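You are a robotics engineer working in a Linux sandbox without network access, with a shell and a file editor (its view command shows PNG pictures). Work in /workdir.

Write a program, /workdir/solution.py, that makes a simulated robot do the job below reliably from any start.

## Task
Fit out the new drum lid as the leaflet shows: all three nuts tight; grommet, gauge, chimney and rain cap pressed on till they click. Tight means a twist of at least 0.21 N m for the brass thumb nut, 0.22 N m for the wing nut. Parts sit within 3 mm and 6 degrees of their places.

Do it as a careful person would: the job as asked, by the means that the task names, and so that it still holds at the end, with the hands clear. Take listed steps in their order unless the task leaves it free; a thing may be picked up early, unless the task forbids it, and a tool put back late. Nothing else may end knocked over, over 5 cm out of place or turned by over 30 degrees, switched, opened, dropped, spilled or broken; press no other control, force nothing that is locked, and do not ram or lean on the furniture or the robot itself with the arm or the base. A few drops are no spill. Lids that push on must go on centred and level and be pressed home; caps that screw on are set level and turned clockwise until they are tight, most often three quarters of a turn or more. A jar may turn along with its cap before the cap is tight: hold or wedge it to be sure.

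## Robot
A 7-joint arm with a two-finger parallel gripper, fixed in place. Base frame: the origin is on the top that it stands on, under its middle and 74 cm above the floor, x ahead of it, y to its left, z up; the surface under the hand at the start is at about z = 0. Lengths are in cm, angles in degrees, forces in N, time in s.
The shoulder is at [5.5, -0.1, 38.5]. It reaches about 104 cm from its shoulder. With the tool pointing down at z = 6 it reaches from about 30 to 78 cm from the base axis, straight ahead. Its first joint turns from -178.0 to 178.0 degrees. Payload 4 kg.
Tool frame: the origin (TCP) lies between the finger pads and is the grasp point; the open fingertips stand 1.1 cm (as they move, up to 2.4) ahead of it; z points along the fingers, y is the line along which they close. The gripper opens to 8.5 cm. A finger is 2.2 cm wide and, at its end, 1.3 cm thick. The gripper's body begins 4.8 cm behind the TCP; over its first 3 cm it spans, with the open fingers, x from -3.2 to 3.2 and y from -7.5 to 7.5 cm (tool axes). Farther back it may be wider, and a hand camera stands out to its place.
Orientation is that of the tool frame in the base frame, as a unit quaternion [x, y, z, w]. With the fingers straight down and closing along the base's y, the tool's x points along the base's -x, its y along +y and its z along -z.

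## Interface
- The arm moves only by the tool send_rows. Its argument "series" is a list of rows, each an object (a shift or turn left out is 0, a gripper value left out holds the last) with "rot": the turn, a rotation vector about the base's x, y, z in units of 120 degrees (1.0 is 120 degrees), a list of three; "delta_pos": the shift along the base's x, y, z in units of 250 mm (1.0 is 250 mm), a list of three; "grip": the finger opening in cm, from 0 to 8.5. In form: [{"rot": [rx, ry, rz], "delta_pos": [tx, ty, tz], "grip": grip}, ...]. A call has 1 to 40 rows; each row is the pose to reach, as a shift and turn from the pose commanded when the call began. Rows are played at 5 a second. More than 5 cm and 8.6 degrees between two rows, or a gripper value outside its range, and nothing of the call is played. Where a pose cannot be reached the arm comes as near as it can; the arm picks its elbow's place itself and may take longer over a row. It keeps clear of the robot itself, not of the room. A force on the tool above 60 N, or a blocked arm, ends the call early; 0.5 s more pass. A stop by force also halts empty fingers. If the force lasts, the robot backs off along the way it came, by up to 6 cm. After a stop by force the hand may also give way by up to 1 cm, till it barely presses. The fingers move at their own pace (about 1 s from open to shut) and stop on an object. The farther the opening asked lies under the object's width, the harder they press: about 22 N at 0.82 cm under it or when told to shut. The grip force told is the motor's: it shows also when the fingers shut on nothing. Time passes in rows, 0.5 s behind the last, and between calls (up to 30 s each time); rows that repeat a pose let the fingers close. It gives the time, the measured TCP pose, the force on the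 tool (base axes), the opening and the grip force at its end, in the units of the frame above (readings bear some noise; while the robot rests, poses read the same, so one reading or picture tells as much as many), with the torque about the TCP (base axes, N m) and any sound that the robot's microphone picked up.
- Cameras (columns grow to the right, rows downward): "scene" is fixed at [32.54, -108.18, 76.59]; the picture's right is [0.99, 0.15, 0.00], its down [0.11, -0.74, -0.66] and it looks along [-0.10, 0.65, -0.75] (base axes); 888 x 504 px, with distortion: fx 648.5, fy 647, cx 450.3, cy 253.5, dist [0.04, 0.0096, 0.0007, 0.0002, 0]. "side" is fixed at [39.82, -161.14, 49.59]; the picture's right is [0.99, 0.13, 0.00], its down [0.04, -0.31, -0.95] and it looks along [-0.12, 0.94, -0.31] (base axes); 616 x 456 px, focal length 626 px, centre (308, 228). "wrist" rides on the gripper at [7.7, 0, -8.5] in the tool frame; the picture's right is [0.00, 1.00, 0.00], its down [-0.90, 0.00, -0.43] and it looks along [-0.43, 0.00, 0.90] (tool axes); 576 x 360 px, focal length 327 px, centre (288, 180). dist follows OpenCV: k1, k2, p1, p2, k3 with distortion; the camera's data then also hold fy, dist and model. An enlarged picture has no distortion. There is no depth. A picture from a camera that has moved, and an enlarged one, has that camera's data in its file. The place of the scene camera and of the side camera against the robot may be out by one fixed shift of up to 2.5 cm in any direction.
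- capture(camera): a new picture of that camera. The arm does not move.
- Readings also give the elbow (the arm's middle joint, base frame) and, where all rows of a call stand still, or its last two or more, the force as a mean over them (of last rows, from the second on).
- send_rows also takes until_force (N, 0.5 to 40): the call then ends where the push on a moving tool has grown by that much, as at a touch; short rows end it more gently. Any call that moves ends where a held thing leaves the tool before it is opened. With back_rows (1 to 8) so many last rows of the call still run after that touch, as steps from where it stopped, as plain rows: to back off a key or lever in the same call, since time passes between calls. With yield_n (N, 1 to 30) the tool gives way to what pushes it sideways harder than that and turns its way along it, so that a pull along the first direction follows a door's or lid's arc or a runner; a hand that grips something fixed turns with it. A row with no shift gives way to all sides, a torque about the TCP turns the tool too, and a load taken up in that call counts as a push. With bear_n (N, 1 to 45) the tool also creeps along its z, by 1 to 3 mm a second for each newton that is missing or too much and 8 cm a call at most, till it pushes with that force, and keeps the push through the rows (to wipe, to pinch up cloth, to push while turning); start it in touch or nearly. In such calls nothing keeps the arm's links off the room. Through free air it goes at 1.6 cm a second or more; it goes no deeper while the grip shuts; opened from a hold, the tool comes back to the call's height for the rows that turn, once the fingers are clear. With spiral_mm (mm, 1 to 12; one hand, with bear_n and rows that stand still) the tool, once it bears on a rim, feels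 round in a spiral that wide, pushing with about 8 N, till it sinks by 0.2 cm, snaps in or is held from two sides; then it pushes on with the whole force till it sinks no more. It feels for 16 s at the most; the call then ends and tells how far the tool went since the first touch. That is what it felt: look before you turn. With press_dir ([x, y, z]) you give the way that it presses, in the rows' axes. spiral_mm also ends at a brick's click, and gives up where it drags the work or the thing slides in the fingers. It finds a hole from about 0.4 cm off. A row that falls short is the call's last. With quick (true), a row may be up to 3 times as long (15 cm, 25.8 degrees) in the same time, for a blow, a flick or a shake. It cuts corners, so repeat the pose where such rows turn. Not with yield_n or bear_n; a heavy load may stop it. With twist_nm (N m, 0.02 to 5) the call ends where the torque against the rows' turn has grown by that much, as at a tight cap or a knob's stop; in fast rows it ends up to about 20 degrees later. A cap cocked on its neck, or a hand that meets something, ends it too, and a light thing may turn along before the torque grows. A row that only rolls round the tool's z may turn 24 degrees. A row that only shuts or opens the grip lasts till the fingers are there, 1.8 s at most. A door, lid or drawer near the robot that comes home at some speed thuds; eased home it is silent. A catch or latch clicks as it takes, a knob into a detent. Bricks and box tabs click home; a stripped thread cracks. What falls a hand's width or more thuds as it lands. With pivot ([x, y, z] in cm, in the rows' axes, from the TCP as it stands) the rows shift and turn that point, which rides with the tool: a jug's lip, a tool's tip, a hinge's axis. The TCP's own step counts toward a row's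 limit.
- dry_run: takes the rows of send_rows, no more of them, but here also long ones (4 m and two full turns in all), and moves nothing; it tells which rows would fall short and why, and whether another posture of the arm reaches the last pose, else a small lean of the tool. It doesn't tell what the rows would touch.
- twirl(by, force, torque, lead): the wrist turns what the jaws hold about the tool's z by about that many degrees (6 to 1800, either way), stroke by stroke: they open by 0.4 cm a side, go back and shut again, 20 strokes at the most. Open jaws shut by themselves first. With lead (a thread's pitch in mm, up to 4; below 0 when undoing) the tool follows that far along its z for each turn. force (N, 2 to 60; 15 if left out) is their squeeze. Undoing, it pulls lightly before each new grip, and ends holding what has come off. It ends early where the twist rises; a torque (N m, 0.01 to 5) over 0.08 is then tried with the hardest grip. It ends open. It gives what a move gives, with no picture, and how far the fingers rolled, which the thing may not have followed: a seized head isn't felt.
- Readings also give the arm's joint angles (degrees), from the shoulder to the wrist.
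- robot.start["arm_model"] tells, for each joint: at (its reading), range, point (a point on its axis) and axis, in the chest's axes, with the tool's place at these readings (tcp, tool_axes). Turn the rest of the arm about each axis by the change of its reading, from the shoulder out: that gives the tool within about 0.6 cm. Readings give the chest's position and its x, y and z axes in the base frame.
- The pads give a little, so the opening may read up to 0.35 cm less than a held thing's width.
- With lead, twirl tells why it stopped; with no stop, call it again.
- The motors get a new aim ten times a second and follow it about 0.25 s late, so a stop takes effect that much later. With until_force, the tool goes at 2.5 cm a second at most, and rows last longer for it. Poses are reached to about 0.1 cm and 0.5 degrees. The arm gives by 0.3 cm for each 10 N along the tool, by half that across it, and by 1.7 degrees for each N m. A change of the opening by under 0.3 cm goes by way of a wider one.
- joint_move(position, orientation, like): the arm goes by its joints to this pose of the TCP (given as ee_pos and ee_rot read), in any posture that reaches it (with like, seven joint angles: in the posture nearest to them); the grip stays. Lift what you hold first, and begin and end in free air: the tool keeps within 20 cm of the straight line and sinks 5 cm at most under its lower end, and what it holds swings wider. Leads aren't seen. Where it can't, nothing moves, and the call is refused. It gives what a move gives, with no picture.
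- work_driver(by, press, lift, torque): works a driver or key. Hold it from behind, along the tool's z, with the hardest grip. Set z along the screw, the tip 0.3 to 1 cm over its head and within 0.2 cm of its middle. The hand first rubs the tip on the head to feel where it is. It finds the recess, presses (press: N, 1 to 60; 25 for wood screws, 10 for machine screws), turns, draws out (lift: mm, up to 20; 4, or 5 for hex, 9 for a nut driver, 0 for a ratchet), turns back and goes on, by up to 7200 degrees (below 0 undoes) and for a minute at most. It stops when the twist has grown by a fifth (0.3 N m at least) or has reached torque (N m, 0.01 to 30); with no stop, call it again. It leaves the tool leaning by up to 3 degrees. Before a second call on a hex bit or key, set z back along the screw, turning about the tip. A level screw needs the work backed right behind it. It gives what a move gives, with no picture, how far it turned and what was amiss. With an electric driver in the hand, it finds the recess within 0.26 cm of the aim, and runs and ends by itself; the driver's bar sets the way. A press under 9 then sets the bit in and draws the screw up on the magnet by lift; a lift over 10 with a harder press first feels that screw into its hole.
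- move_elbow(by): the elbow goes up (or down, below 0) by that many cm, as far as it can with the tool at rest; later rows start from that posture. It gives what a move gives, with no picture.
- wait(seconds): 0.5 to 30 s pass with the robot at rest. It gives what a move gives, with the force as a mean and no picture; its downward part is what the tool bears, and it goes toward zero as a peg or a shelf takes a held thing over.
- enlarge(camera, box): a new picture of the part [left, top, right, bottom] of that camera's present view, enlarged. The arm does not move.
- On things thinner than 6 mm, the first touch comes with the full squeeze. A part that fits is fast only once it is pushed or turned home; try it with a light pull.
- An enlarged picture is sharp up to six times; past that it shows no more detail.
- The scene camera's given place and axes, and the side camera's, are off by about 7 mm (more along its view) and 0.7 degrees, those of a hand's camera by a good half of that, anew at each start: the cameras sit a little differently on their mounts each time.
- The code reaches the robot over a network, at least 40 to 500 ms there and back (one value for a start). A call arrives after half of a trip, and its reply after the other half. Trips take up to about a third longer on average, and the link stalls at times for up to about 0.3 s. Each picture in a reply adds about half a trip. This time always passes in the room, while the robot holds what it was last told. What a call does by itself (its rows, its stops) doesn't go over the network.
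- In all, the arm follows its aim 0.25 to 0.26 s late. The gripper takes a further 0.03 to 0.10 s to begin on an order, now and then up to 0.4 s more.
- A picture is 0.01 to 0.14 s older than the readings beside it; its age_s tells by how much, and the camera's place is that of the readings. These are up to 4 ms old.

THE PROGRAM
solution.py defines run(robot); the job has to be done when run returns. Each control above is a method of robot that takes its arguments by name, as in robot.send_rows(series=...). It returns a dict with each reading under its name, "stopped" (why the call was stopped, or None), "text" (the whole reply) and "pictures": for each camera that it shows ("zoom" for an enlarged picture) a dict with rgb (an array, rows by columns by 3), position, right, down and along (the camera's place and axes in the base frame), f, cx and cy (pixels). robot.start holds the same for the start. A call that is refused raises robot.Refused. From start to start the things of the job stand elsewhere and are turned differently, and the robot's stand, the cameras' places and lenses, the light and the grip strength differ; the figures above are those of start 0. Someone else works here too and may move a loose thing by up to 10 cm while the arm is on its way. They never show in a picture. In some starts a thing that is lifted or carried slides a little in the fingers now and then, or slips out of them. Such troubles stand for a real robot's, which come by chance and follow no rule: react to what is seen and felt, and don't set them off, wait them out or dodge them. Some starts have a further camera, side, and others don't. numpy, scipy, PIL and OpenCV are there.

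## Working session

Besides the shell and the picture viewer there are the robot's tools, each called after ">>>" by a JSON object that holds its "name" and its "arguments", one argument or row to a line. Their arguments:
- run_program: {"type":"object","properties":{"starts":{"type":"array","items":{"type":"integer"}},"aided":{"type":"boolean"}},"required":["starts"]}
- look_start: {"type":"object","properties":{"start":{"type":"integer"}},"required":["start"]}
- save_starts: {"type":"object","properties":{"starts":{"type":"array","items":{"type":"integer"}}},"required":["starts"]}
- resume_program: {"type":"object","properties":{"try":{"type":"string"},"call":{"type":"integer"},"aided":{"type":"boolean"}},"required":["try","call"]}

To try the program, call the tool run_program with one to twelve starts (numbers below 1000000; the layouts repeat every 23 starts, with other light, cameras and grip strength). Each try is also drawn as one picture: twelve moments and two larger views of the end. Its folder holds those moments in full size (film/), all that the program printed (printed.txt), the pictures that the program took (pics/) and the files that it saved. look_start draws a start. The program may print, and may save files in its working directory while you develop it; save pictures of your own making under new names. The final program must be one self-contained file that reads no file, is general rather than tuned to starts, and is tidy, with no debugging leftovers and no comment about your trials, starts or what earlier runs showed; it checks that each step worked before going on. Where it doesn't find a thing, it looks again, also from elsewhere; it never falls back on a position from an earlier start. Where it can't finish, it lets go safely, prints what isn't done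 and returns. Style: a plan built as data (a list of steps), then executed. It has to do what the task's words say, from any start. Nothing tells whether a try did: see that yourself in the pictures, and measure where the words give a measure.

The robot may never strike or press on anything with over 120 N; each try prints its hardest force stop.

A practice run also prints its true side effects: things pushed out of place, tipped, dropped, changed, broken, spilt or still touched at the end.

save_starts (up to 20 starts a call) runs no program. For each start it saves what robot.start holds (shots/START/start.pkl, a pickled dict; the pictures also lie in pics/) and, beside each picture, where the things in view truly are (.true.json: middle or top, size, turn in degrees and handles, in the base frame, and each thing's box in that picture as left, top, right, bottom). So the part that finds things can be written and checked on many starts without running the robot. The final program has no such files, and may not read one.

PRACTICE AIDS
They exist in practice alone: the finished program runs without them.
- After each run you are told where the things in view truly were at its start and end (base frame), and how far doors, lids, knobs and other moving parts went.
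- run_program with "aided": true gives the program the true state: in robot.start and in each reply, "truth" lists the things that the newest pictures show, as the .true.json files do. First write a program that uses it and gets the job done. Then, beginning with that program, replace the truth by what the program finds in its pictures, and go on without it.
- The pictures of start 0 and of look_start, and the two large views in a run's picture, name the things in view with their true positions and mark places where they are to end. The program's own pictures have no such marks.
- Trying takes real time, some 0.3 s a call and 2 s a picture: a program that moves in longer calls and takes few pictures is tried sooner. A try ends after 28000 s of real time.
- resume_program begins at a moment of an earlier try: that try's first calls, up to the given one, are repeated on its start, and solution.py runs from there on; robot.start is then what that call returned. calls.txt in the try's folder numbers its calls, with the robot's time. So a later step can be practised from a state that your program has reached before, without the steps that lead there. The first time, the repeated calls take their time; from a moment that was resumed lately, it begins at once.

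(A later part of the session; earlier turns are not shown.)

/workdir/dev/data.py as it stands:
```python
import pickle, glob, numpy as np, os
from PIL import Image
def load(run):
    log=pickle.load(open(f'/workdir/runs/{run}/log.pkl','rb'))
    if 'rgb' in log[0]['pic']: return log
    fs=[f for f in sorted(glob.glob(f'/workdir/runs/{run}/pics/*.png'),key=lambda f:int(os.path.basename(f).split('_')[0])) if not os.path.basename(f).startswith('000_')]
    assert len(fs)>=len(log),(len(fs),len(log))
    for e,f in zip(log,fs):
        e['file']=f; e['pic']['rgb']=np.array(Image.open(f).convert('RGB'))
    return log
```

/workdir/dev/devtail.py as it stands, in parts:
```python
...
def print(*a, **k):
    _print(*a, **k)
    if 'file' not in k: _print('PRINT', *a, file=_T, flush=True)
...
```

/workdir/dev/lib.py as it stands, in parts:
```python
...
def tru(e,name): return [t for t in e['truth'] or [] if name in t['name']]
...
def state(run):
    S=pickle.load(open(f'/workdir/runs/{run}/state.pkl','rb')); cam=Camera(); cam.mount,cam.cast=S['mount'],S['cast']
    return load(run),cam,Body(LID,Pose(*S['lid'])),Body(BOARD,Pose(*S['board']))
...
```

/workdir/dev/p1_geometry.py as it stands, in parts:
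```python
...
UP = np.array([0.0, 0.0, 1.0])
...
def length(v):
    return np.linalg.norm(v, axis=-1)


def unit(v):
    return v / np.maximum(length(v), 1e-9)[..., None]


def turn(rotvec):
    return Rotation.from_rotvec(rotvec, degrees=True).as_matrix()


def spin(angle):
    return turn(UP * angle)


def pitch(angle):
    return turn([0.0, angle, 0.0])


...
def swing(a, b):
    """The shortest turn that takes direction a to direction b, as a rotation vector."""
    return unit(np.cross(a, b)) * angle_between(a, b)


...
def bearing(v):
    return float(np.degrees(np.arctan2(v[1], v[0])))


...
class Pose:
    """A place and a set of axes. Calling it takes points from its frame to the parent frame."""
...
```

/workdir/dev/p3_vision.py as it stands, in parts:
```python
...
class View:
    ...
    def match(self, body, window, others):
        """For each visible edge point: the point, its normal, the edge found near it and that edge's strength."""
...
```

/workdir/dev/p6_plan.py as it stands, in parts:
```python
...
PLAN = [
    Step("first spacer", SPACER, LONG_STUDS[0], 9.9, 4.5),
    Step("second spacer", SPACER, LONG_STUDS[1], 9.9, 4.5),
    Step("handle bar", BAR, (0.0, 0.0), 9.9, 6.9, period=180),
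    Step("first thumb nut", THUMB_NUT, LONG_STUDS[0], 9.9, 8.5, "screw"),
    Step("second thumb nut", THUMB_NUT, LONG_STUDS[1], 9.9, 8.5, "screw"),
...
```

```bash
cd /workdir/dev; cat devtail.py; cat lib.py; cat mock.py; cat t15.py; cat t17.py; ls; ls ../runs | tail -30
```

```text
# ---- development only
import pickle as _pickle, time as _time, traceback as _tb
np.set_printoptions(suppress=True, precision=2, linewidth=200)
_T = None
def _log(*a): print(*a, file=_T, flush=True)
def _d(b): return f"{b.pose.place} tilt {b.pose.tilt:.1f} yaw {b.pose.yaw:.1f}" if b is not None and b.pose else None
_NAMES = {SPACER:'spacer',BAR:'handle',THUMB_NUT:'thumb',DISC:'disc',WASHER:'washer',WING_NUT:'wing',GROMMET:'grommet',GAUGE:'gauge',CHIMNEY:'chimney',RAIN_CAP:'cap',LID:'new drum lid',BOARD:'board'}
class _Rec:
    def __init__(s, robot): s._r = robot; s.start = robot.start; s.Refused = robot.Refused; s.last = robot.start; s.log = []; s.truth = []; s.n = 0
    def __getattr__(s, name):
        def call(**kw):
            s.n += 1
            r = getattr(s._r, name)(**kw)
            if 'ee_pos' in r:
                s.last = r
                _log('   ', s.n, name[:4], len(kw.get('series', [])), *[f'{k[:5]}={v}' for k, v in kw.items() if k != 'series'], 't', r['t'], r['ee_pos'], 'F', r.get('mean force', r['ft_force']), r['wrist_torque'], 'g', r['grip_width'], r['finger_force'], [round(j) for j in r['joint angles']], r.get('heard', ''), (r['stopped'] or '').replace('stopped in ', '').replace('the force on the tool changed', 'FORCE')[:40], *[k for k in r if 'reach' in k])
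            for cam, pic in r.get('pictures', {}).items():
                s.truth = r.get('truth') or []
                s.log.append(dict(tag=_tag[0], n=s.n, cam=kw.get('camera'), pic={k: v for k, v in pic.items() if k != 'rgb'}, p=s.last['ee_pos'], q=s.last['ee_rot'], grip=s.last['grip_width'], truth=r.get('truth'), t=s.last['t']))
                _log('   ', s.n, 'picture', len(s.log) - 1, cam)
                _pickle.dump(s.log, open('log.pkl', 'wb'))
            return r
        return call
_tag = ['']; _R = [None]; _F = [None]
def _truth(b):
    T = [t for t in _R[0].truth if _NAMES.get(b.shape, '?') in t['name']]
    if not T or not b.pose: return ''
    t = min(T, key=lambda t: length(np.array(t['centre']) - b.middle))
    return f"| true-est {np.array(t['centre']) - b.middle} tilt {t.get('tilt')} yaw {t.get('yaw')}"
def _wrap(owner, name, after):
    f = getattr(owner, name) if owner else globals()[name]
    def g(*a, **k):
        t0 = _time.process_time(); r = f(*a, **k); m = after(r, *a, **k)
        if m: _log(name, m, f'[{_time.process_time() - t0:.1f}s]')
        return r
    setattr(owner, name, g) if owner else globals().__setitem__(name, g)
_depth = [0]
_pd = pin_down
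def pin_down(*a, **k):
    _depth[0] += 1; t0 = _time.process_time(); r = _pd(*a, **k); _depth[0] -= 1
    _log('pin_down', _NAMES[r[0][1].shape], *[f'{q:.2f} {b.middle.round(1)} t{b.pose.tilt:.0f};' for q, b in r[:3]], _truth(r[0][1]), f'[{_time.process_time() - t0:.1f}s]'); return r
_wrap(None, 'polish', lambda r, *a, **k: not _depth[0] and f'{_NAMES[r[1].shape]} q {r[0]:.2f} {_d(r[1])} {_truth(r[1])}')
_wrap(None, 'scan', lambda r, *a, **k: f'{len(a[2])} postures')
_rf = refine
def refine(views, body, leeway, *a, **k):
    r = _rf(views, body, leeway, *a, **k)
    if body.shape is LID or list(leeway[:3]) in ([0.1] * 3, [0.2] * 3, [0.05, 0.03, 0.05]):
        _log('refine', _NAMES[body.shape], leeway[:3], f'q {r[0]:.2f} moved {r[1].pose.place - body.pose.place} {rotvec_of(r[1].pose.axes @ body.pose.axes.T)}', _d(r[1]), _truth(r[1]))
    return r
_wrap(Planner, 'best', lambda r, *a, **k: f'lean {r[0].lean} heading {r[0].heading:.0f} w {r[0].grip.width} hand {r[0].hand.place} cost {r[0].cost:.2f} pick {np.array(a[0].arm.posture(r[0].pose @ r[0].hand))} place {np.array(a[0].arm.posture(r[1] @ r[0].hand))} target tilt {r[1].tilt:.0f} yaw {r[1].yaw:.0f}' if r else 'none')
_wrap(Fitter, 'check_hold', lambda r, s, v: f'held {s.held[1].place} {_d(r)} {_truth(r)}')
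_wrap(Fitter, 'sink', lambda r, s, b, i: f'left {r:.2f} of {i:.2f}')
_wrap(Bench, 'calibrate', lambda r, s: f'mount {s.arm.camera.mount} cast {s.arm.camera.cast}')
_fi = Fitter.__init__
def _init(s, robot): _fi(s, robot); _F[0] = s
Fitter.__init__ = _init
def _stepper(f):
    def g(s, step):
        _tag[0] = step.name; _log('=====', step.name, 't', _R[0].last['t'], 'call', _R[0].n)
        _pickle.dump(dict(n=_R[0].n, mount=s.arm.camera.mount, cast=s.arm.camera.cast, lid=(s.bench.lid.pose.place, s.bench.lid.pose.axes), board=(s.bench.board.pose.place, s.bench.board.pose.axes)), open('state.pkl', 'wb'))
        if any(w in step.name for w in _SKIP): return True
        _drops[0] = _DROPS
        try: return f(s, step)
        except Impasse as e:
            if not _DROPS: raise
            print('FAILED', step.name, e)
            for grp in (PLAN[:5], PLAN[5:8], PLAN[8:10], PLAN[10:]):
                if step in grp: _SKIP.extend(x.name for x in grp)
            return True
    return g
Fitter.carry_out = _stepper(Fitter.carry_out)
_DROPS = 0; _drops = [0]; _fuse = [None]; _rng = [None]
_fo = Arm.follow
def _follow(s, poses, grip=None, **limit):
    if not s.holding: _fuse[0] = None
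    elif _drops[0]:
        if _rng[0] is None: _rng[0] = np.random.default_rng(int(abs(s.robot.start['ee_pos'][0]) * 1000) + _SEED)
        if _fuse[0] is None: _fuse[0] = int(_rng[0].integers(3, 25))
        if _fuse[0] < len(poses):
            k = max(_fuse[0] - 1, 0); _drops[0] -= 1
            rows = [{"delta_pos": ((p.place - s.aim.place) / 25).tolist(), "rot": (rotvec_of(p.axes @ s.aim.axes.T) / 120).tolist(), **({'grip': min(8.5, s.opening + 0.7)} if i >= k else {})} for i, p in enumerate((poses + [poses[-1]] * 2)[:k + 3])]
            s.holding = False; s.act('send_rows', series=rows); s.load = NO_LOAD; _log('DROP at', s.pose.place)
            raise Trouble('dropped on purpose')
        _fuse[0] -= len(poses)
    return _fo(s, poses, grip, **limit)
Arm.follow = _follow; _SEED = 0
_wrap(Fitter, 'draw_up', lambda r, s: f'{r} torque {s.arm.torque:.2f}')
_print = print
def print(*a, **k):
    _print(*a, **k)
    if 'file' not in k: _print('PRINT', *a, file=_T, flush=True)
_run = run
def run(robot):
    global _T
    _T = open('trace.txt', 'w'); _R[0] = _Rec(robot)
    try: _run(_R[0])
    except Exception: print(_tb.format_exc()[-900:])
    print('end t', _R[0].last['t'], 'calls', _R[0].n, 'cpu', round(_time.process_time()))
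import sys, time, pickle
for f in ('p1_geometry','p2_shapes','p3_vision','p4_arm','p5_job','p6_plan'): exec(compile(open(f'/workdir/dev/{f}.py').read(),f,'exec'))
from data import load
from mont import mont
np.set_printoptions(suppress=True,precision=2,linewidth=170)
def mkview(e,cam): return View(e['pic'],cam,(Pose(e['p'],Rotation.from_quat(e['q']).as_matrix()),e['grip']) if e.get('cam','wrist')=='wrist' else None)
def draw(v,bodies,others=(),k=2,crop=None):
    im=cv2.resize(v.image,None,fx=k,fy=k,interpolation=cv2.INTER_CUBIC).clip(0,255).astype(np.uint8)
    for b in bodies:
        P,_=b.outline(v.pose.place,others); P=P[v.shows(P)]
        for u in (v.project(P)+.5)*k-.5: cv2.circle(im,tuple(int(x) for x in np.round(u*16)),14,(0,255,0),-1,cv2.LINE_AA,4)
    if crop is not None:
        c=(v.project(bodies[0].middle)*k).astype(int); h=int(crop/v.pixel_size(bodies[0].middle)*k)
        im=cv2.resize(cv2.getRectSubPix(im,(2*h,2*h),tuple(map(float,c))),(400,400),interpolation=cv2.INTER_AREA)
    return im
def tru(e,name): return [t for t in e['truth'] or [] if name in t['name']]
SH=dict(spacer=SPACER,handle=BAR,thumb=THUMB_NUT,disc=DISC,washer=WASHER,wing=WING_NUT,grommet=GROMMET,gauge=GAUGE,chimney=CHIMNEY,cap=RAIN_CAP)
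def calibrated(s):
    M=pickle.load(open('/tmp/M.pkl','rb')); cam=Camera(); cam.mount=M[s][0].copy(); L=load(f'010_start{s}'); lid=Body(LID,Pose(*M[s][1:]))
    v=mkview([e for e in L if e['tag']=='lid'][0],cam); P=lid.pose(ring(11.5,4.5)[:,:3]); c=np.median(sample(v.image,v.project(P)[None])[0],axis=0); cam.cast=(c/c.mean()).astype(np.float32)
    return L,cam,lid
def state(run):
    S=pickle.load(open(f'/workdir/runs/{run}/state.pkl','rb')); cam=Camera(); cam.mount,cam.cast=S['mount'],S['cast']
    return load(run),cam,Body(LID,Pose(*S['lid'])),Body(BOARD,Pose(*S['board']))
def tbody(t,shape):
    b=Body(shape,Pose(axes=spin(t['yaw']))); b.pose=b.pose.shifted(np.array(t['centre'])-b.middle); return b
def world(run,e,target):
    """lid with fitted parts and loose parts (from the truth of the run's pictures up to e), without the target step's part"""
    L,cam,lid,board=state(run); names=[s.name for s in PLAN]; k=names.index(target)
    T=tru(e,'drum lid')
    for s in PLAN[:k]: lid.fitted.append(Body(s.shape,Pose([*s.spot,s.seat])))
    home={'spacer':[(31.8,-57.3,2.2)],'handle':[(28.6,-63.3,2.8)],'thumb':[(36.4,-61.9,1.8),(41,-66.5,1.8)],'disc':[(36.1,-49.5,2.9)],'washer':[(42.4,-55.9,2.2)],'wing':[(37.5,-72.1,2.1)],'grommet':[(48.1,-60.8,2.4)],'gauge':[(53.7,-55.2,4.5)],'chimney':[(41.4,-42.8,4.5)],'cap':[(47.4,-48.8,3.0)]}
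    loose=[]
    for s in PLAN[k+1:]:
        key=[n for n in SH if SH[n] is s.shape][0]; loose.append(tbody(dict(centre=home[key].pop(),yaw=-45),s.shape))
    return L,cam,lid,board,loose
from lib import *
class R:
    start=pickle.load(open('/workdir/shots/0/start.pkl','rb'))
FOOT=[(SPACER,(28.3,-53.7,1)),(SPACER,(31.8,-57.3,1)),(BAR,(28.6,-63.3,2)),(THUMB_NUT,(36.4,-61.9,1)),(THUMB_NUT,(41,-66.5,1)),(DISC,(36.1,-49.5,2.2)),(WASHER,(42.4,-55.9,2)),(WING_NUT,(37.5,-72.1,1)),(GROMMET,(48.1,-60.8,1.4)),(GAUGE,(53.7,-55.2,1.4)),(CHIMNEY,(41.4,-42.8,1)),(RAIN_CAP,(47.4,-48.8,1))]
def world(lid=(13.8,-31.8,-46)):
    f=Fitter(R()); b=f.bench
    b.lid=Body(LID,Pose([lid[0],lid[1],0],spin(lid[2]))); b.board=Body(BOARD,Pose([39.2,-56.9,0],spin(-45)))
    lf=Body(LEAFLET,Pose([44.4,-21.4,0],spin(-41))); b.leaflet=[lf,lf.at(lf.pose@Pose([0,-2,0]))]
    for sh,p in FOOT:
        b.loose.append(Body(sh,Pose(p,spin(-45))))
        if sh in HOLDERS: b.holders.append(Body(Shape('wood',[tube(0,HOLDERS[sh][0],0,p[2]+HOLDERS[sh][1]-.2)]),Pose(at_height(p,0))))
    return f
def choose(f,part,step):
    pl=Planner(f.bench,part,[]); turns=[(0.0,a) for a in range(0,360,step.period or 15)]
    if part.shape is GAUGE: turns=[(6.0*bool(a),a) for _,a in turns]
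    return pl,pl.direct(f.goal(step),turns,0.05 if step.fastening=="press" else .35)
def show(f,c):
    if not c: return None
    g,t=c; return f'lean {g.lean} head {g.heading:.0f} w {g.grip.width} tips {g.hand(UP*fingertip(g.grip.width))[2]:.2f} cost {g.cost:.1f} pick {np.array(f.arm.posture(g.pose@g.hand)).round(0)} place {np.array(f.arm.posture(t@g.hand)).round(0)} tilt {t.tilt:.0f} yaw {t.yaw:.0f}'
if __name__=='__main__':
    f=world(); print(f.arm.links,f.arm.shoulder,f.arm.eye.place,f.arm.eye.axes)
    for p,yaw,lean in (((13.89,-35.11,26.62),-140,15),((15.43,-34.67,26.76),0,15),((53.63,-55.23,8.49),-90,0),((32.09,-52.48,30.33),-55,22)): print(np.array(f.arm.posture(Pose(p,tool_axes(yaw,lean)))))
    for step in PLAN:
        pass
        part=[p for p in f.bench.loose if p.shape is step.shape][0]; t0=time.time()
        pl,c=choose(f,part,step); print(step.name,show(f,c),round(time.time()-t0,1))
        for nm,pt in (('part',part.middle),('goal',f.goal(step)(part.shape.middle))):
            s=f.bench.stances(pt,max(22,1.8*part.shape.size),pl.relief,CLOSE_UP,0); print('     look',nm,s[0].place,round(slant(s[0])),np.array(f.arm.posture(s[0])).round(0))
        f.bench.loose.remove(part); part.pose=Pose([*step.spot,step.seat]); f.bench.lid.fitted.append(part)
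from lib import *
import re
K={'spacer':'spacer','bar':'handle','thumb':'thumb','wing':'wing','grommet':'grommet','gauge':'gauge','chimney':'chimney','cap':'cap','disc':'disc','washer':'washer'}
def failures(prefix,starts):
    for s in starts:
        run=f'{prefix}_start{s}'; last=None; pic=None
        for l in open(f'/workdir/runs/{run}/trace.txt'):
            m=re.match(r'\s+\d+ picture (\d+) (\w+)',l)
            if m: pic=int(m[1])
            if l.startswith('polish'): last=l.strip()
            if l.startswith('PRINT FAILED'):
                name=[p.name for p in PLAN if l[13:].startswith(p.name)][0]; key=[K[k] for k in K if k in name][0]
                yield run,name,key,pic,last,l[13:].strip()
if __name__=='__main__':
    ims=[]
    for run,name,key,pic,last,why in sorted(failures(sys.argv[1],sys.argv[2].split(',')),key=lambda f:f[2]):
        if len(sys.argv)>3 and key not in sys.argv[3:]: continue
        L,cam,lid,board=state(run)
        j=max(i for i in range(pic+1) if L[i]['tag']==name and tru(L[i],key)); 
        v=mkview(L[j],cam); t=min(tru(L[j],key),key=lambda t:(not t.get('tilt'),length(v.project(np.array(t['centre']))-[288,180])))
        print(len(ims),run[4:],why[:40],'| true',t['centre'],t.get('tilt'),'|',last[7:110])
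        c=v.project(np.array(t['centre'])); h=int(max(7,SH[key].size*1.1)/v.pixel_size(np.array(t['centre'])))
        k=min(h,180); im=cv2.resize(cv2.getRectSubPix(v.image.astype(np.uint8),(2*k,2*k),tuple(map(float,c))),(300,300)); cv2.putText(im,f'{len(ims)} {run[9:]} {key}',(4,16),0,.55,(0,255,0),2); ims.append(im)
    mont(ims,'/tmp/a.png',6,1)
from lib import *
rng=np.random.default_rng(0)
for s in (0,1,2,3,4,5,6,7,8,9,11,23):
    L,cam,lid,board=state(f'020_start{s}'); t=[t for e in L for t in tru(e,'leaflet')][0]
    P=Pose(at_height(t['centre'],0),spin(t['yaw'])); views=[mkview(L[i],cam) for i in range(1,7)]; out=[]
    t0=time.time()
    for k in range(3):
        lf=Body(LEAFLET,P@Pose([rng.choice([-3,3]),rng.choice([-2,2]),0],spin(rng.choice([-4,4]))))
        q,b=ranked([refine(views,lf.at(lf.pose@Pose([x,y,0])),[2,2,0,0,0,4],windows=(2.0,1.4,1.0,0.6,0.3,0.2)) for x in (-2,2) for y in (-2,0,2)])[0]
        out.append(f'{q:.2f} {P.local(b.pose.place)[:2]} {b.pose.yaw-t["yaw"]:.1f}')
    print(s,*out,round(time.time()-t0),sep=' | ')
bak
build.sh
data.py
devtail.py
lib.py
meas.py
mock.py
mont.py
p1_geometry.py
p2_shapes.py
p3_vision.py
p4_arm.py
p5_job.py
p6_plan.py
rawx.sh
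rec.py
t1.py
t10.py
t11.py
t12.py
t13.py
t14.py
t15.py
t16.py
t17.py
t18.py
t2.py
t3.py
t4.py
t5.py
t6.py
t7.py
t8.py
t9.py
013_start4
013_start7
014_start0
015_start0
016_start0
017_start0
018_start0
019_start0
019_start1
019_start11
019_start2
019_start3
019_start4
019_start5
019_start6
019_start7
019_start8
019_start9
020_start0
020_start1
020_start11
020_start2
020_start23
020_start3
020_start4
020_start5
020_start6
020_start7
020_start8
020_start9
```

View /workdir/start0/pics/000_scene.png

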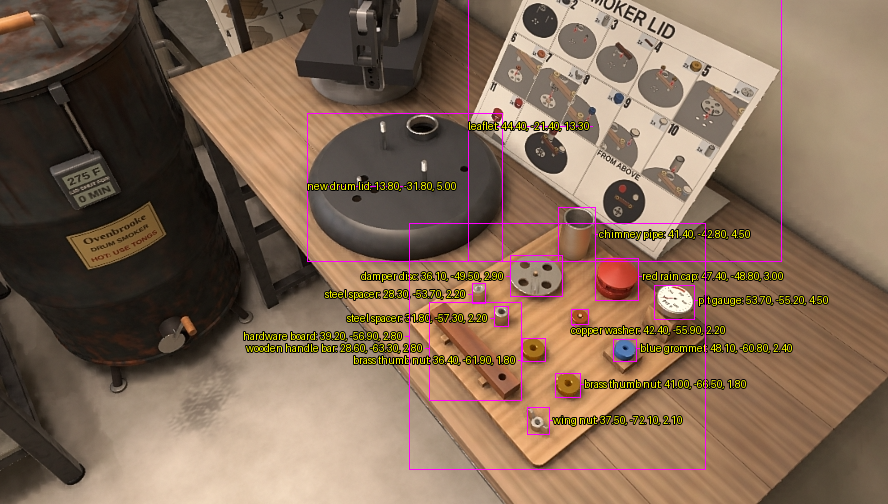

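```bash
cd /workdir/dev; cat t18.py; cat t16.py; cat data.py; cat mont.py; export OMP_NUM_THREADS=1; python3 t15.py 020 0,1,2,3,4,5,6,7,8,9,11,23
```

```text
from lib import *
ims=[]
for s in (2,4,5,7,3):
    L,cam,lid,board=state(f'020_start{s}'); n=0
    for e in L:
        t=tru(e,'chimney')
        if e['tag']=='chimney' and t and e['pic']['f']>400 and (t[0]['tilt']>40 or s==3) and n<4:
            v=mkview(e,cam); c=np.array(t[0]['centre']); h=int(5/v.pixel_size(c))
            im=cv2.resize(cv2.getRectSubPix(v.image.astype(np.uint8),(2*h,2*h),tuple(map(float,v.project(c)))),(400,400)); cv2.putText(im,f"{s} t{t[0]['tilt']} y{t[0]['yaw']}",(4,16),0,.55,(0,255,0),2); ims.append(im); n+=1
mont(ims[:16],'/tmp/a.png',4,1)
from lib import *
import json,glob
for s in sorted(int(d.split('/')[-1]) for d in glob.glob('/workdir/shots/*')):
    st=pickle.load(open(f'/workdir/shots/{s}/start.pkl','rb')); T=json.load(open(glob.glob(f'/workdir/shots/{s}/pics/*scene.true.json')[0])); T=T if isinstance(T,list) else T.get('things',T)
    scene=View(st['pictures']['scene'],Camera())
    lid=scan(scene,LID_BLANK,[np.eye(3)],at_height(st['ee_pos'],0),60,.5)[0]; lf=scan(scene,LEAFLET,upright_postures(LEAFLET)[::2],lid.pose.place,45,.7)[0]
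    tl=[t for t in T if 'drum lid' in t['name']]; tf=[t for t in T if 'leaflet' in t['name']]
    if tl and tf:
        off=at_height(tl[0]['centre'],0)-lid.pose.place; P=Pose(at_height(tf[0]['centre'],0),spin(tf[0]['yaw']))
        print(s,P.local(lf.pose.place+off),round(lf.pose.yaw-tf[0]['yaw'],1),tf[0].get('size'))
import pickle, glob, numpy as np, os
from PIL import Image
def load(run):
    log=pickle.load(open(f'/workdir/runs/{run}/log.pkl','rb'))
    if 'rgb' in log[0]['pic']: return log
    fs=[f for f in sorted(glob.glob(f'/workdir/runs/{run}/pics/*.png'),key=lambda f:int(os.path.basename(f).split('_')[0])) if not os.path.basename(f).startswith('000_')]
    assert len(fs)>=len(log),(len(fs),len(log))
    for e,f in zip(log,fs):
        e['file']=f; e['pic']['rgb']=np.array(Image.open(f).convert('RGB'))
    return log
import sys
from PIL import Image
def mont(files,out,cols=3,scale=1):
    ims=[Image.open(f) if isinstance(f,str) else Image.fromarray(f) for f in files]
    w=int(max(i.width for i in ims)*scale);h=int(max(i.height for i in ims)*scale)
    M=Image.new('RGB',(w*min(cols,len(ims)),h*((len(ims)+cols-1)//cols)))
    for i,im in enumerate(ims): M.paste(im.resize((int(im.width*scale),int(im.height*scale)),Image.LANCZOS),(w*(i%cols),h*(i//cols)))
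    M.save(out)
if __name__=='__main__': mont(sys.argv[3:],sys.argv[1],int(sys.argv[2]))
0 start2 rain cap too many attempts at the rain c | true [15.9, -25.2, 12.3] 0 | cap q 0.59 [ 15.84 -25.3   10.31] tilt 0.0 yaw -154.7 | true-est [ 0.06  0.1  -0.01] tilt 0 yaw 49.0 [0
1 start5 rain cap a part lies where the hand cann | true [41.2, -34.4, 2.0] 176 | cap q 0.48 [ 41.04 -34.27   3.87] tilt 175.6 yaw -93.6 | true-est [ 0.06 -0.01  0.12] tilt 176 yaw -133
2 start9 rain cap a part lies where the hand cann | true [40.0, -34.0, 2.0] 158 | cap q 0.52 [ 39.44 -33.93   4.02] tilt 163.1 yaw 0.1 | true-est [-0.02 -0.07 -0.11] tilt 158 yaw -69.0 
3 start4 chimney a part lies where the hand canno | true [40.1, -35.3, 2.4] 87 | chimney q 0.62 [ 43.52 -35.59   2.57] tilt 92.9 yaw 175.2 | true-est [ 0.06 -0.01  0.  ] tilt 87 yaw -9
4 start7 chimney a part lies where the hand canno | true [39.3, -30.7, 2.1] 90 | chimney q 0.67 [ 41.84 -33.2    2.05] tilt 89.6 yaw 135.3 | true-est [-0.05  0.04  0.03] tilt 90 yaw -1
5 start23 chimney the part was not found | true [27.3, -20.2, 3.3] 77 | chimney q 0.18 [  7.93 -35.79   3.93] tilt 41.5 yaw -83.5 | true-est [19.16 17.89 -3.26] tilt 77 yaw -1
6 start0 gauge a part lies where the hand cannot  | true [50.8, -50.3, 2.3] 66 | gauge q 0.58 [ 51.29 -47.59   0.98] tilt 65.7 yaw -53.3 | true-est [0.01 0.02 0.06] tilt 66 yaw -31.0 [
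7 start1 gauge a part lies where the hand cannot  | true [46.7, -43.3, 4.1] 180 | gauge q 0.51 [ 46.65 -43.26   7.12] tilt 179.2 yaw 178.3 | true-est [0.04 0.   0.03] tilt 180 yaw 122.0
8 start3 gauge the part was not found | true [33.4, -42.3, 1.8] 76 | gauge q 0.08 [ 24.63 -80.14  -0.72] tilt 71.5 yaw 35.1 | true-est [ 6.37 36.22  1.56] tilt 76 yaw 150.0
9 start5 gauge a part lies where the hand cannot  | true [45.4, -54.7, 4.1] 180 | gauge q 0.45 [ 45.32 -54.64   6.69] tilt 178.0 yaw -66.0 | true-est [-0.02 -0.03  0.46] tilt 180 yaw 8.
10 start6 gauge a part lies where the hand cannot  | true [58.5, -51.0, 3.1] 180 | gauge q 0.46 [ 58.37 -51.01   5.99] tilt 179.8 yaw 21.4 | true-est [0.12 0.01 0.16] tilt 180 yaw -49.0 
11 start7 gauge the part was not found | true [57.4, -50.4, 2.5] 94 | gauge q 0.22 [ 10.79 -38.98   3.53] tilt 29.5 yaw -158.2 | true-est [ 47.68 -10.37  -3.69] tilt 94 yaw 
12 start23 gauge a part lies where the hand cannot  | true [40.6, -34.5, 3.1] 180 | gauge q 0.55 [ 40.57 -34.62   6.02] tilt 179.2 yaw 139.5 | true-est [0.04 0.16 0.13] tilt 180 yaw 78.0 
13 start2 grommet too many attempts at the grommet | true [23.7, -58.5, 2.2] 90 | grommet q 0.61 [ 22.74 -58.84   2.16] tilt 89.7 yaw 16.6 | true-est [-0.    0.06  0.04] tilt 90 yaw -73
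14 start4 grommet a part lies where the hand canno | true [40.9, -46.5, 2.0] 180 | grommet q 0.72 [ 40.79 -46.48   0.15] tilt 0.0 yaw 51.4 | true-est [ 0.11 -0.02  0.85] tilt 180 yaw -79
15 start8 grommet too many attempts at the grommet | true [37.9, -61.2, 2.2] 90 | grommet q 0.61 [ 37.06 -61.68   2.1 ] tilt 89.6 yaw 27.9 | true-est [-0.04  0.02  0.1 ] tilt 90 yaw -62
16 start9 grommet a part lies where the hand canno | true [30.6, -37.4, 1.0] 49 | grommet q 0.76 [ 30.75 -36.52   0.31] tilt 49.0 yaw -106.8 | true-est [-0.07 -0.13  0.03] tilt 49 yaw 1
17 start11 grommet too many attempts at the grommet | true [24.4, -31.7, 8.9] 180 | grommet q 0.77 [ 24.33 -31.66   3.61] tilt 0.0 yaw 103.1 | true-est [ 0.17 -0.04  0.89] tilt 180 yaw 16
18 start7 handle bar a part lies where the hand ca | true [27.0, -57.6, 2.4] 32 | handle q 0.55 [ 26.86 -57.82   2.35] tilt 73.6 yaw 139.4 | true-est [-0.37 -0.36 -0.18] tilt 32 yaw -41
19 start0 second spacer a part lies where the hand | true [26.1, -44.3, 0.8] 90 | spacer q 0.50 [  9.85 -27.5    4.46] tilt 0.0 yaw 154.2 | true-est [-0.05 -0.    0.04] tilt 0 yaw -39.0
20 start6 first spacer a part lies where the hand  | true [25.8, -46.6, 0.8] 90 | spacer q 0.60 [ 24.62 -47.14   0.8 ] tilt 90.4 yaw 24.6 | true-est [0.09 0.04 0.01] tilt 90 yaw 115.0 [
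21 start11 second spacer a part lies where the hand | true [11.6, -24.0, 5.3] 90 | spacer q 0.75 [ 10.63 -23.12   5.3 ] tilt 90.1 yaw -46.5 | true-est [ 0.15 -0.01  0.  ] tilt 90 yaw 43.
22 start3 first thumb nut too many attempts at the | true [10.0, -28.0, 13.6] 180 | thumb q 0.60 [ 10.12 -28.69   8.13] tilt 0.0 yaw 1.8 | true-est [-0.02  0.09  0.42] tilt 180 yaw 66.0 [
23 start9 first thumb nut too many attempts at the | true [10.1, -27.3, 9.3] 180 | thumb q 0.62 [ 10.2  -27.29   8.11] tilt 0.0 yaw -0.3 | true-est [-0.1  -0.01  0.44] tilt 180 yaw 112.0
24 start2 wing nut a part lies where the hand cann | true [7.9, -42.5, 5.8] 98 | wing q 0.52 [  8.13 -41.49   5.94] tilt 100.2 yaw 11.0 | true-est [-0.03  0.06  0.06] tilt 98 yaw -15.0
25 start5 wing nut a part lies where the hand cann | true [10.0, -40.8, 5.5] 90 | wing q 0.49 [  9.75 -39.57   5.39] tilt 96.3 yaw 4.5 | true-est [-0.04 -0.17  0.24] tilt 90 yaw 19.0 [0
26 start8 wing nut the part was not found | true [9.6, -39.1, 7.4] 19 | wing q 0.21 [ 31.26 -81.98   6.18] tilt 105.3 yaw 177.1 | true-est [-20.92  42.12   1.51] tilt 19 yaw -
27 start11 wing nut a part lies where the hand cann | true [23.7, -55.6, 2.1] 0 | wing q 0.69 [ 23.57 -55.61   0.87] tilt 0.0 yaw -29.7 | true-est [0.13 0.01 0.13] tilt 0 yaw -30.0 [0.5
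28 start23 wing nut a part lies where the hand cann | true [22.2, -51.0, 0.7] 90 | wing q 0.56 [ 22.82 -51.93   0.59] tilt 91.6 yaw -127.4 | true-est [0.05 0.06 0.14] tilt 90 yaw 38.0 [0
```

```bash
cd /workdir/dev; mkdir -p bak/020; cp p*.py devtail.py bak/020/
cat > t19.py <<'EOF'
# collect landing poses from the drop runs
from lib import *
import re,glob
K={'spacer':'spacer','bar':'handle','thumb':'thumb','wing':'wing','grommet':'grommet','gauge':'gauge','chimney':'chimney','cap':'cap','disc':'disc','washer':'washer'}
out=[]
for d in sorted(sum((glob.glob(f'/workdir/runs/{p}_start*') for p in sys.argv[1:]),[])):
    run=d.split('/')[-1]; L=pickle.load(open(d+'/log.pkl','rb')); S=pickle.load(open(d+'/state.pkl','rb'))
    lf=[t for e in L for t in tru(e,'leaflet')][0]
    step=None; last=None; seen=[]; dropped=False
    for l in open(d+'/trace.txt'):
        if l.startswith('====='): step=[p.name for p in PLAN if l[6:].startswith(p.name)][0]; key=[K[k] for k in K if k in step][0]; seen=[]; dropped=False; last=None
        if l.startswith('DROP') or 'slipped' in l: dropped=True
        m=re.match(r'\s+\d+ picture (\d+)',l)
        if m: pic=int(m[1])
        m=re.match(r'polish (\w+) q ([\d.]+) \[(.*?)\] tilt ([\d.]+) yaw ([-\d.]+) \| true-est \[(.*?)\] tilt (\S+)',l)
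        if m and step and float(m[2])>.45: last=(m,pic)
        if l.startswith('best') and dropped and last:
            m,p=last; last=None; place=np.array(m[3].split(),float); err=np.array(m[6].split(),float)
            if length(err)>.45: continue
            T=[t for t in tru(L[p],key)]
            if not T: continue
            mid=min((np.array(t['centre'])-err for t in T),key=lambda c:length(c-place))
            axis=unit(mid-place); tilt=float(m[4]); b=bearing(axis)
            axis=spin(b)@pitch(tilt)@UP
            axes=turn(swing(UP,axis))@spin(float(m[5])) if tilt<179.5 else turn([180,0,0])
            if any(length(place-q)<.3 for q in seen): continue
            seen.append(place)
            out.append(dict(run=run,step=step,key=key,place=place,axes=axes,lid=S['lid'],board=S['board'],leaflet=lf,first=len(seen)==1,pic=p))
pickle.dump(out,open('/workdir/dev/landings.pkl','wb')); print(len(out),sum(o['first'] for o in out))
from collections import defaultdict
D=defaultdict(list)
for o in out:
    if o['first']: D[o['key']].append(round(Pose(axes=o['axes']).tilt))
for k in D: print(k,sorted(D[k]))
EOF
export OMP_NUM_THREADS=1; python3 t19.py 019 020
```

```text
128 111
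thumb [0, 0, 0, 0, 0, 0, 0, 0, 0, 0, 0, 0, 0, 0, 14]
grommet [0, 0, 0, 0, 0, 0, 0, 0, 49, 50, 90]
spacer [0, 0, 0, 0, 0, 0, 0, 0, 0, 0, 0, 0, 0, 0, 0, 0, 0, 90, 90]
disc [0, 0, 0, 0, 0, 0, 0, 0, 0, 0, 15, 32]
washer [0, 0, 0, 0, 0, 0, 0, 0, 0, 39, 90]
wing [0, 0, 0, 0, 0, 0, 0, 7, 92, 96, 100]
gauge [0, 66, 179, 179, 180]
chimney [0, 0, 0, 0, 0, 18, 21, 90, 90, 90, 93]
cap [0, 0, 0, 0, 0, 64, 158, 163, 176]
handle [0, 0, 0, 0, 0, 0, 10]
```

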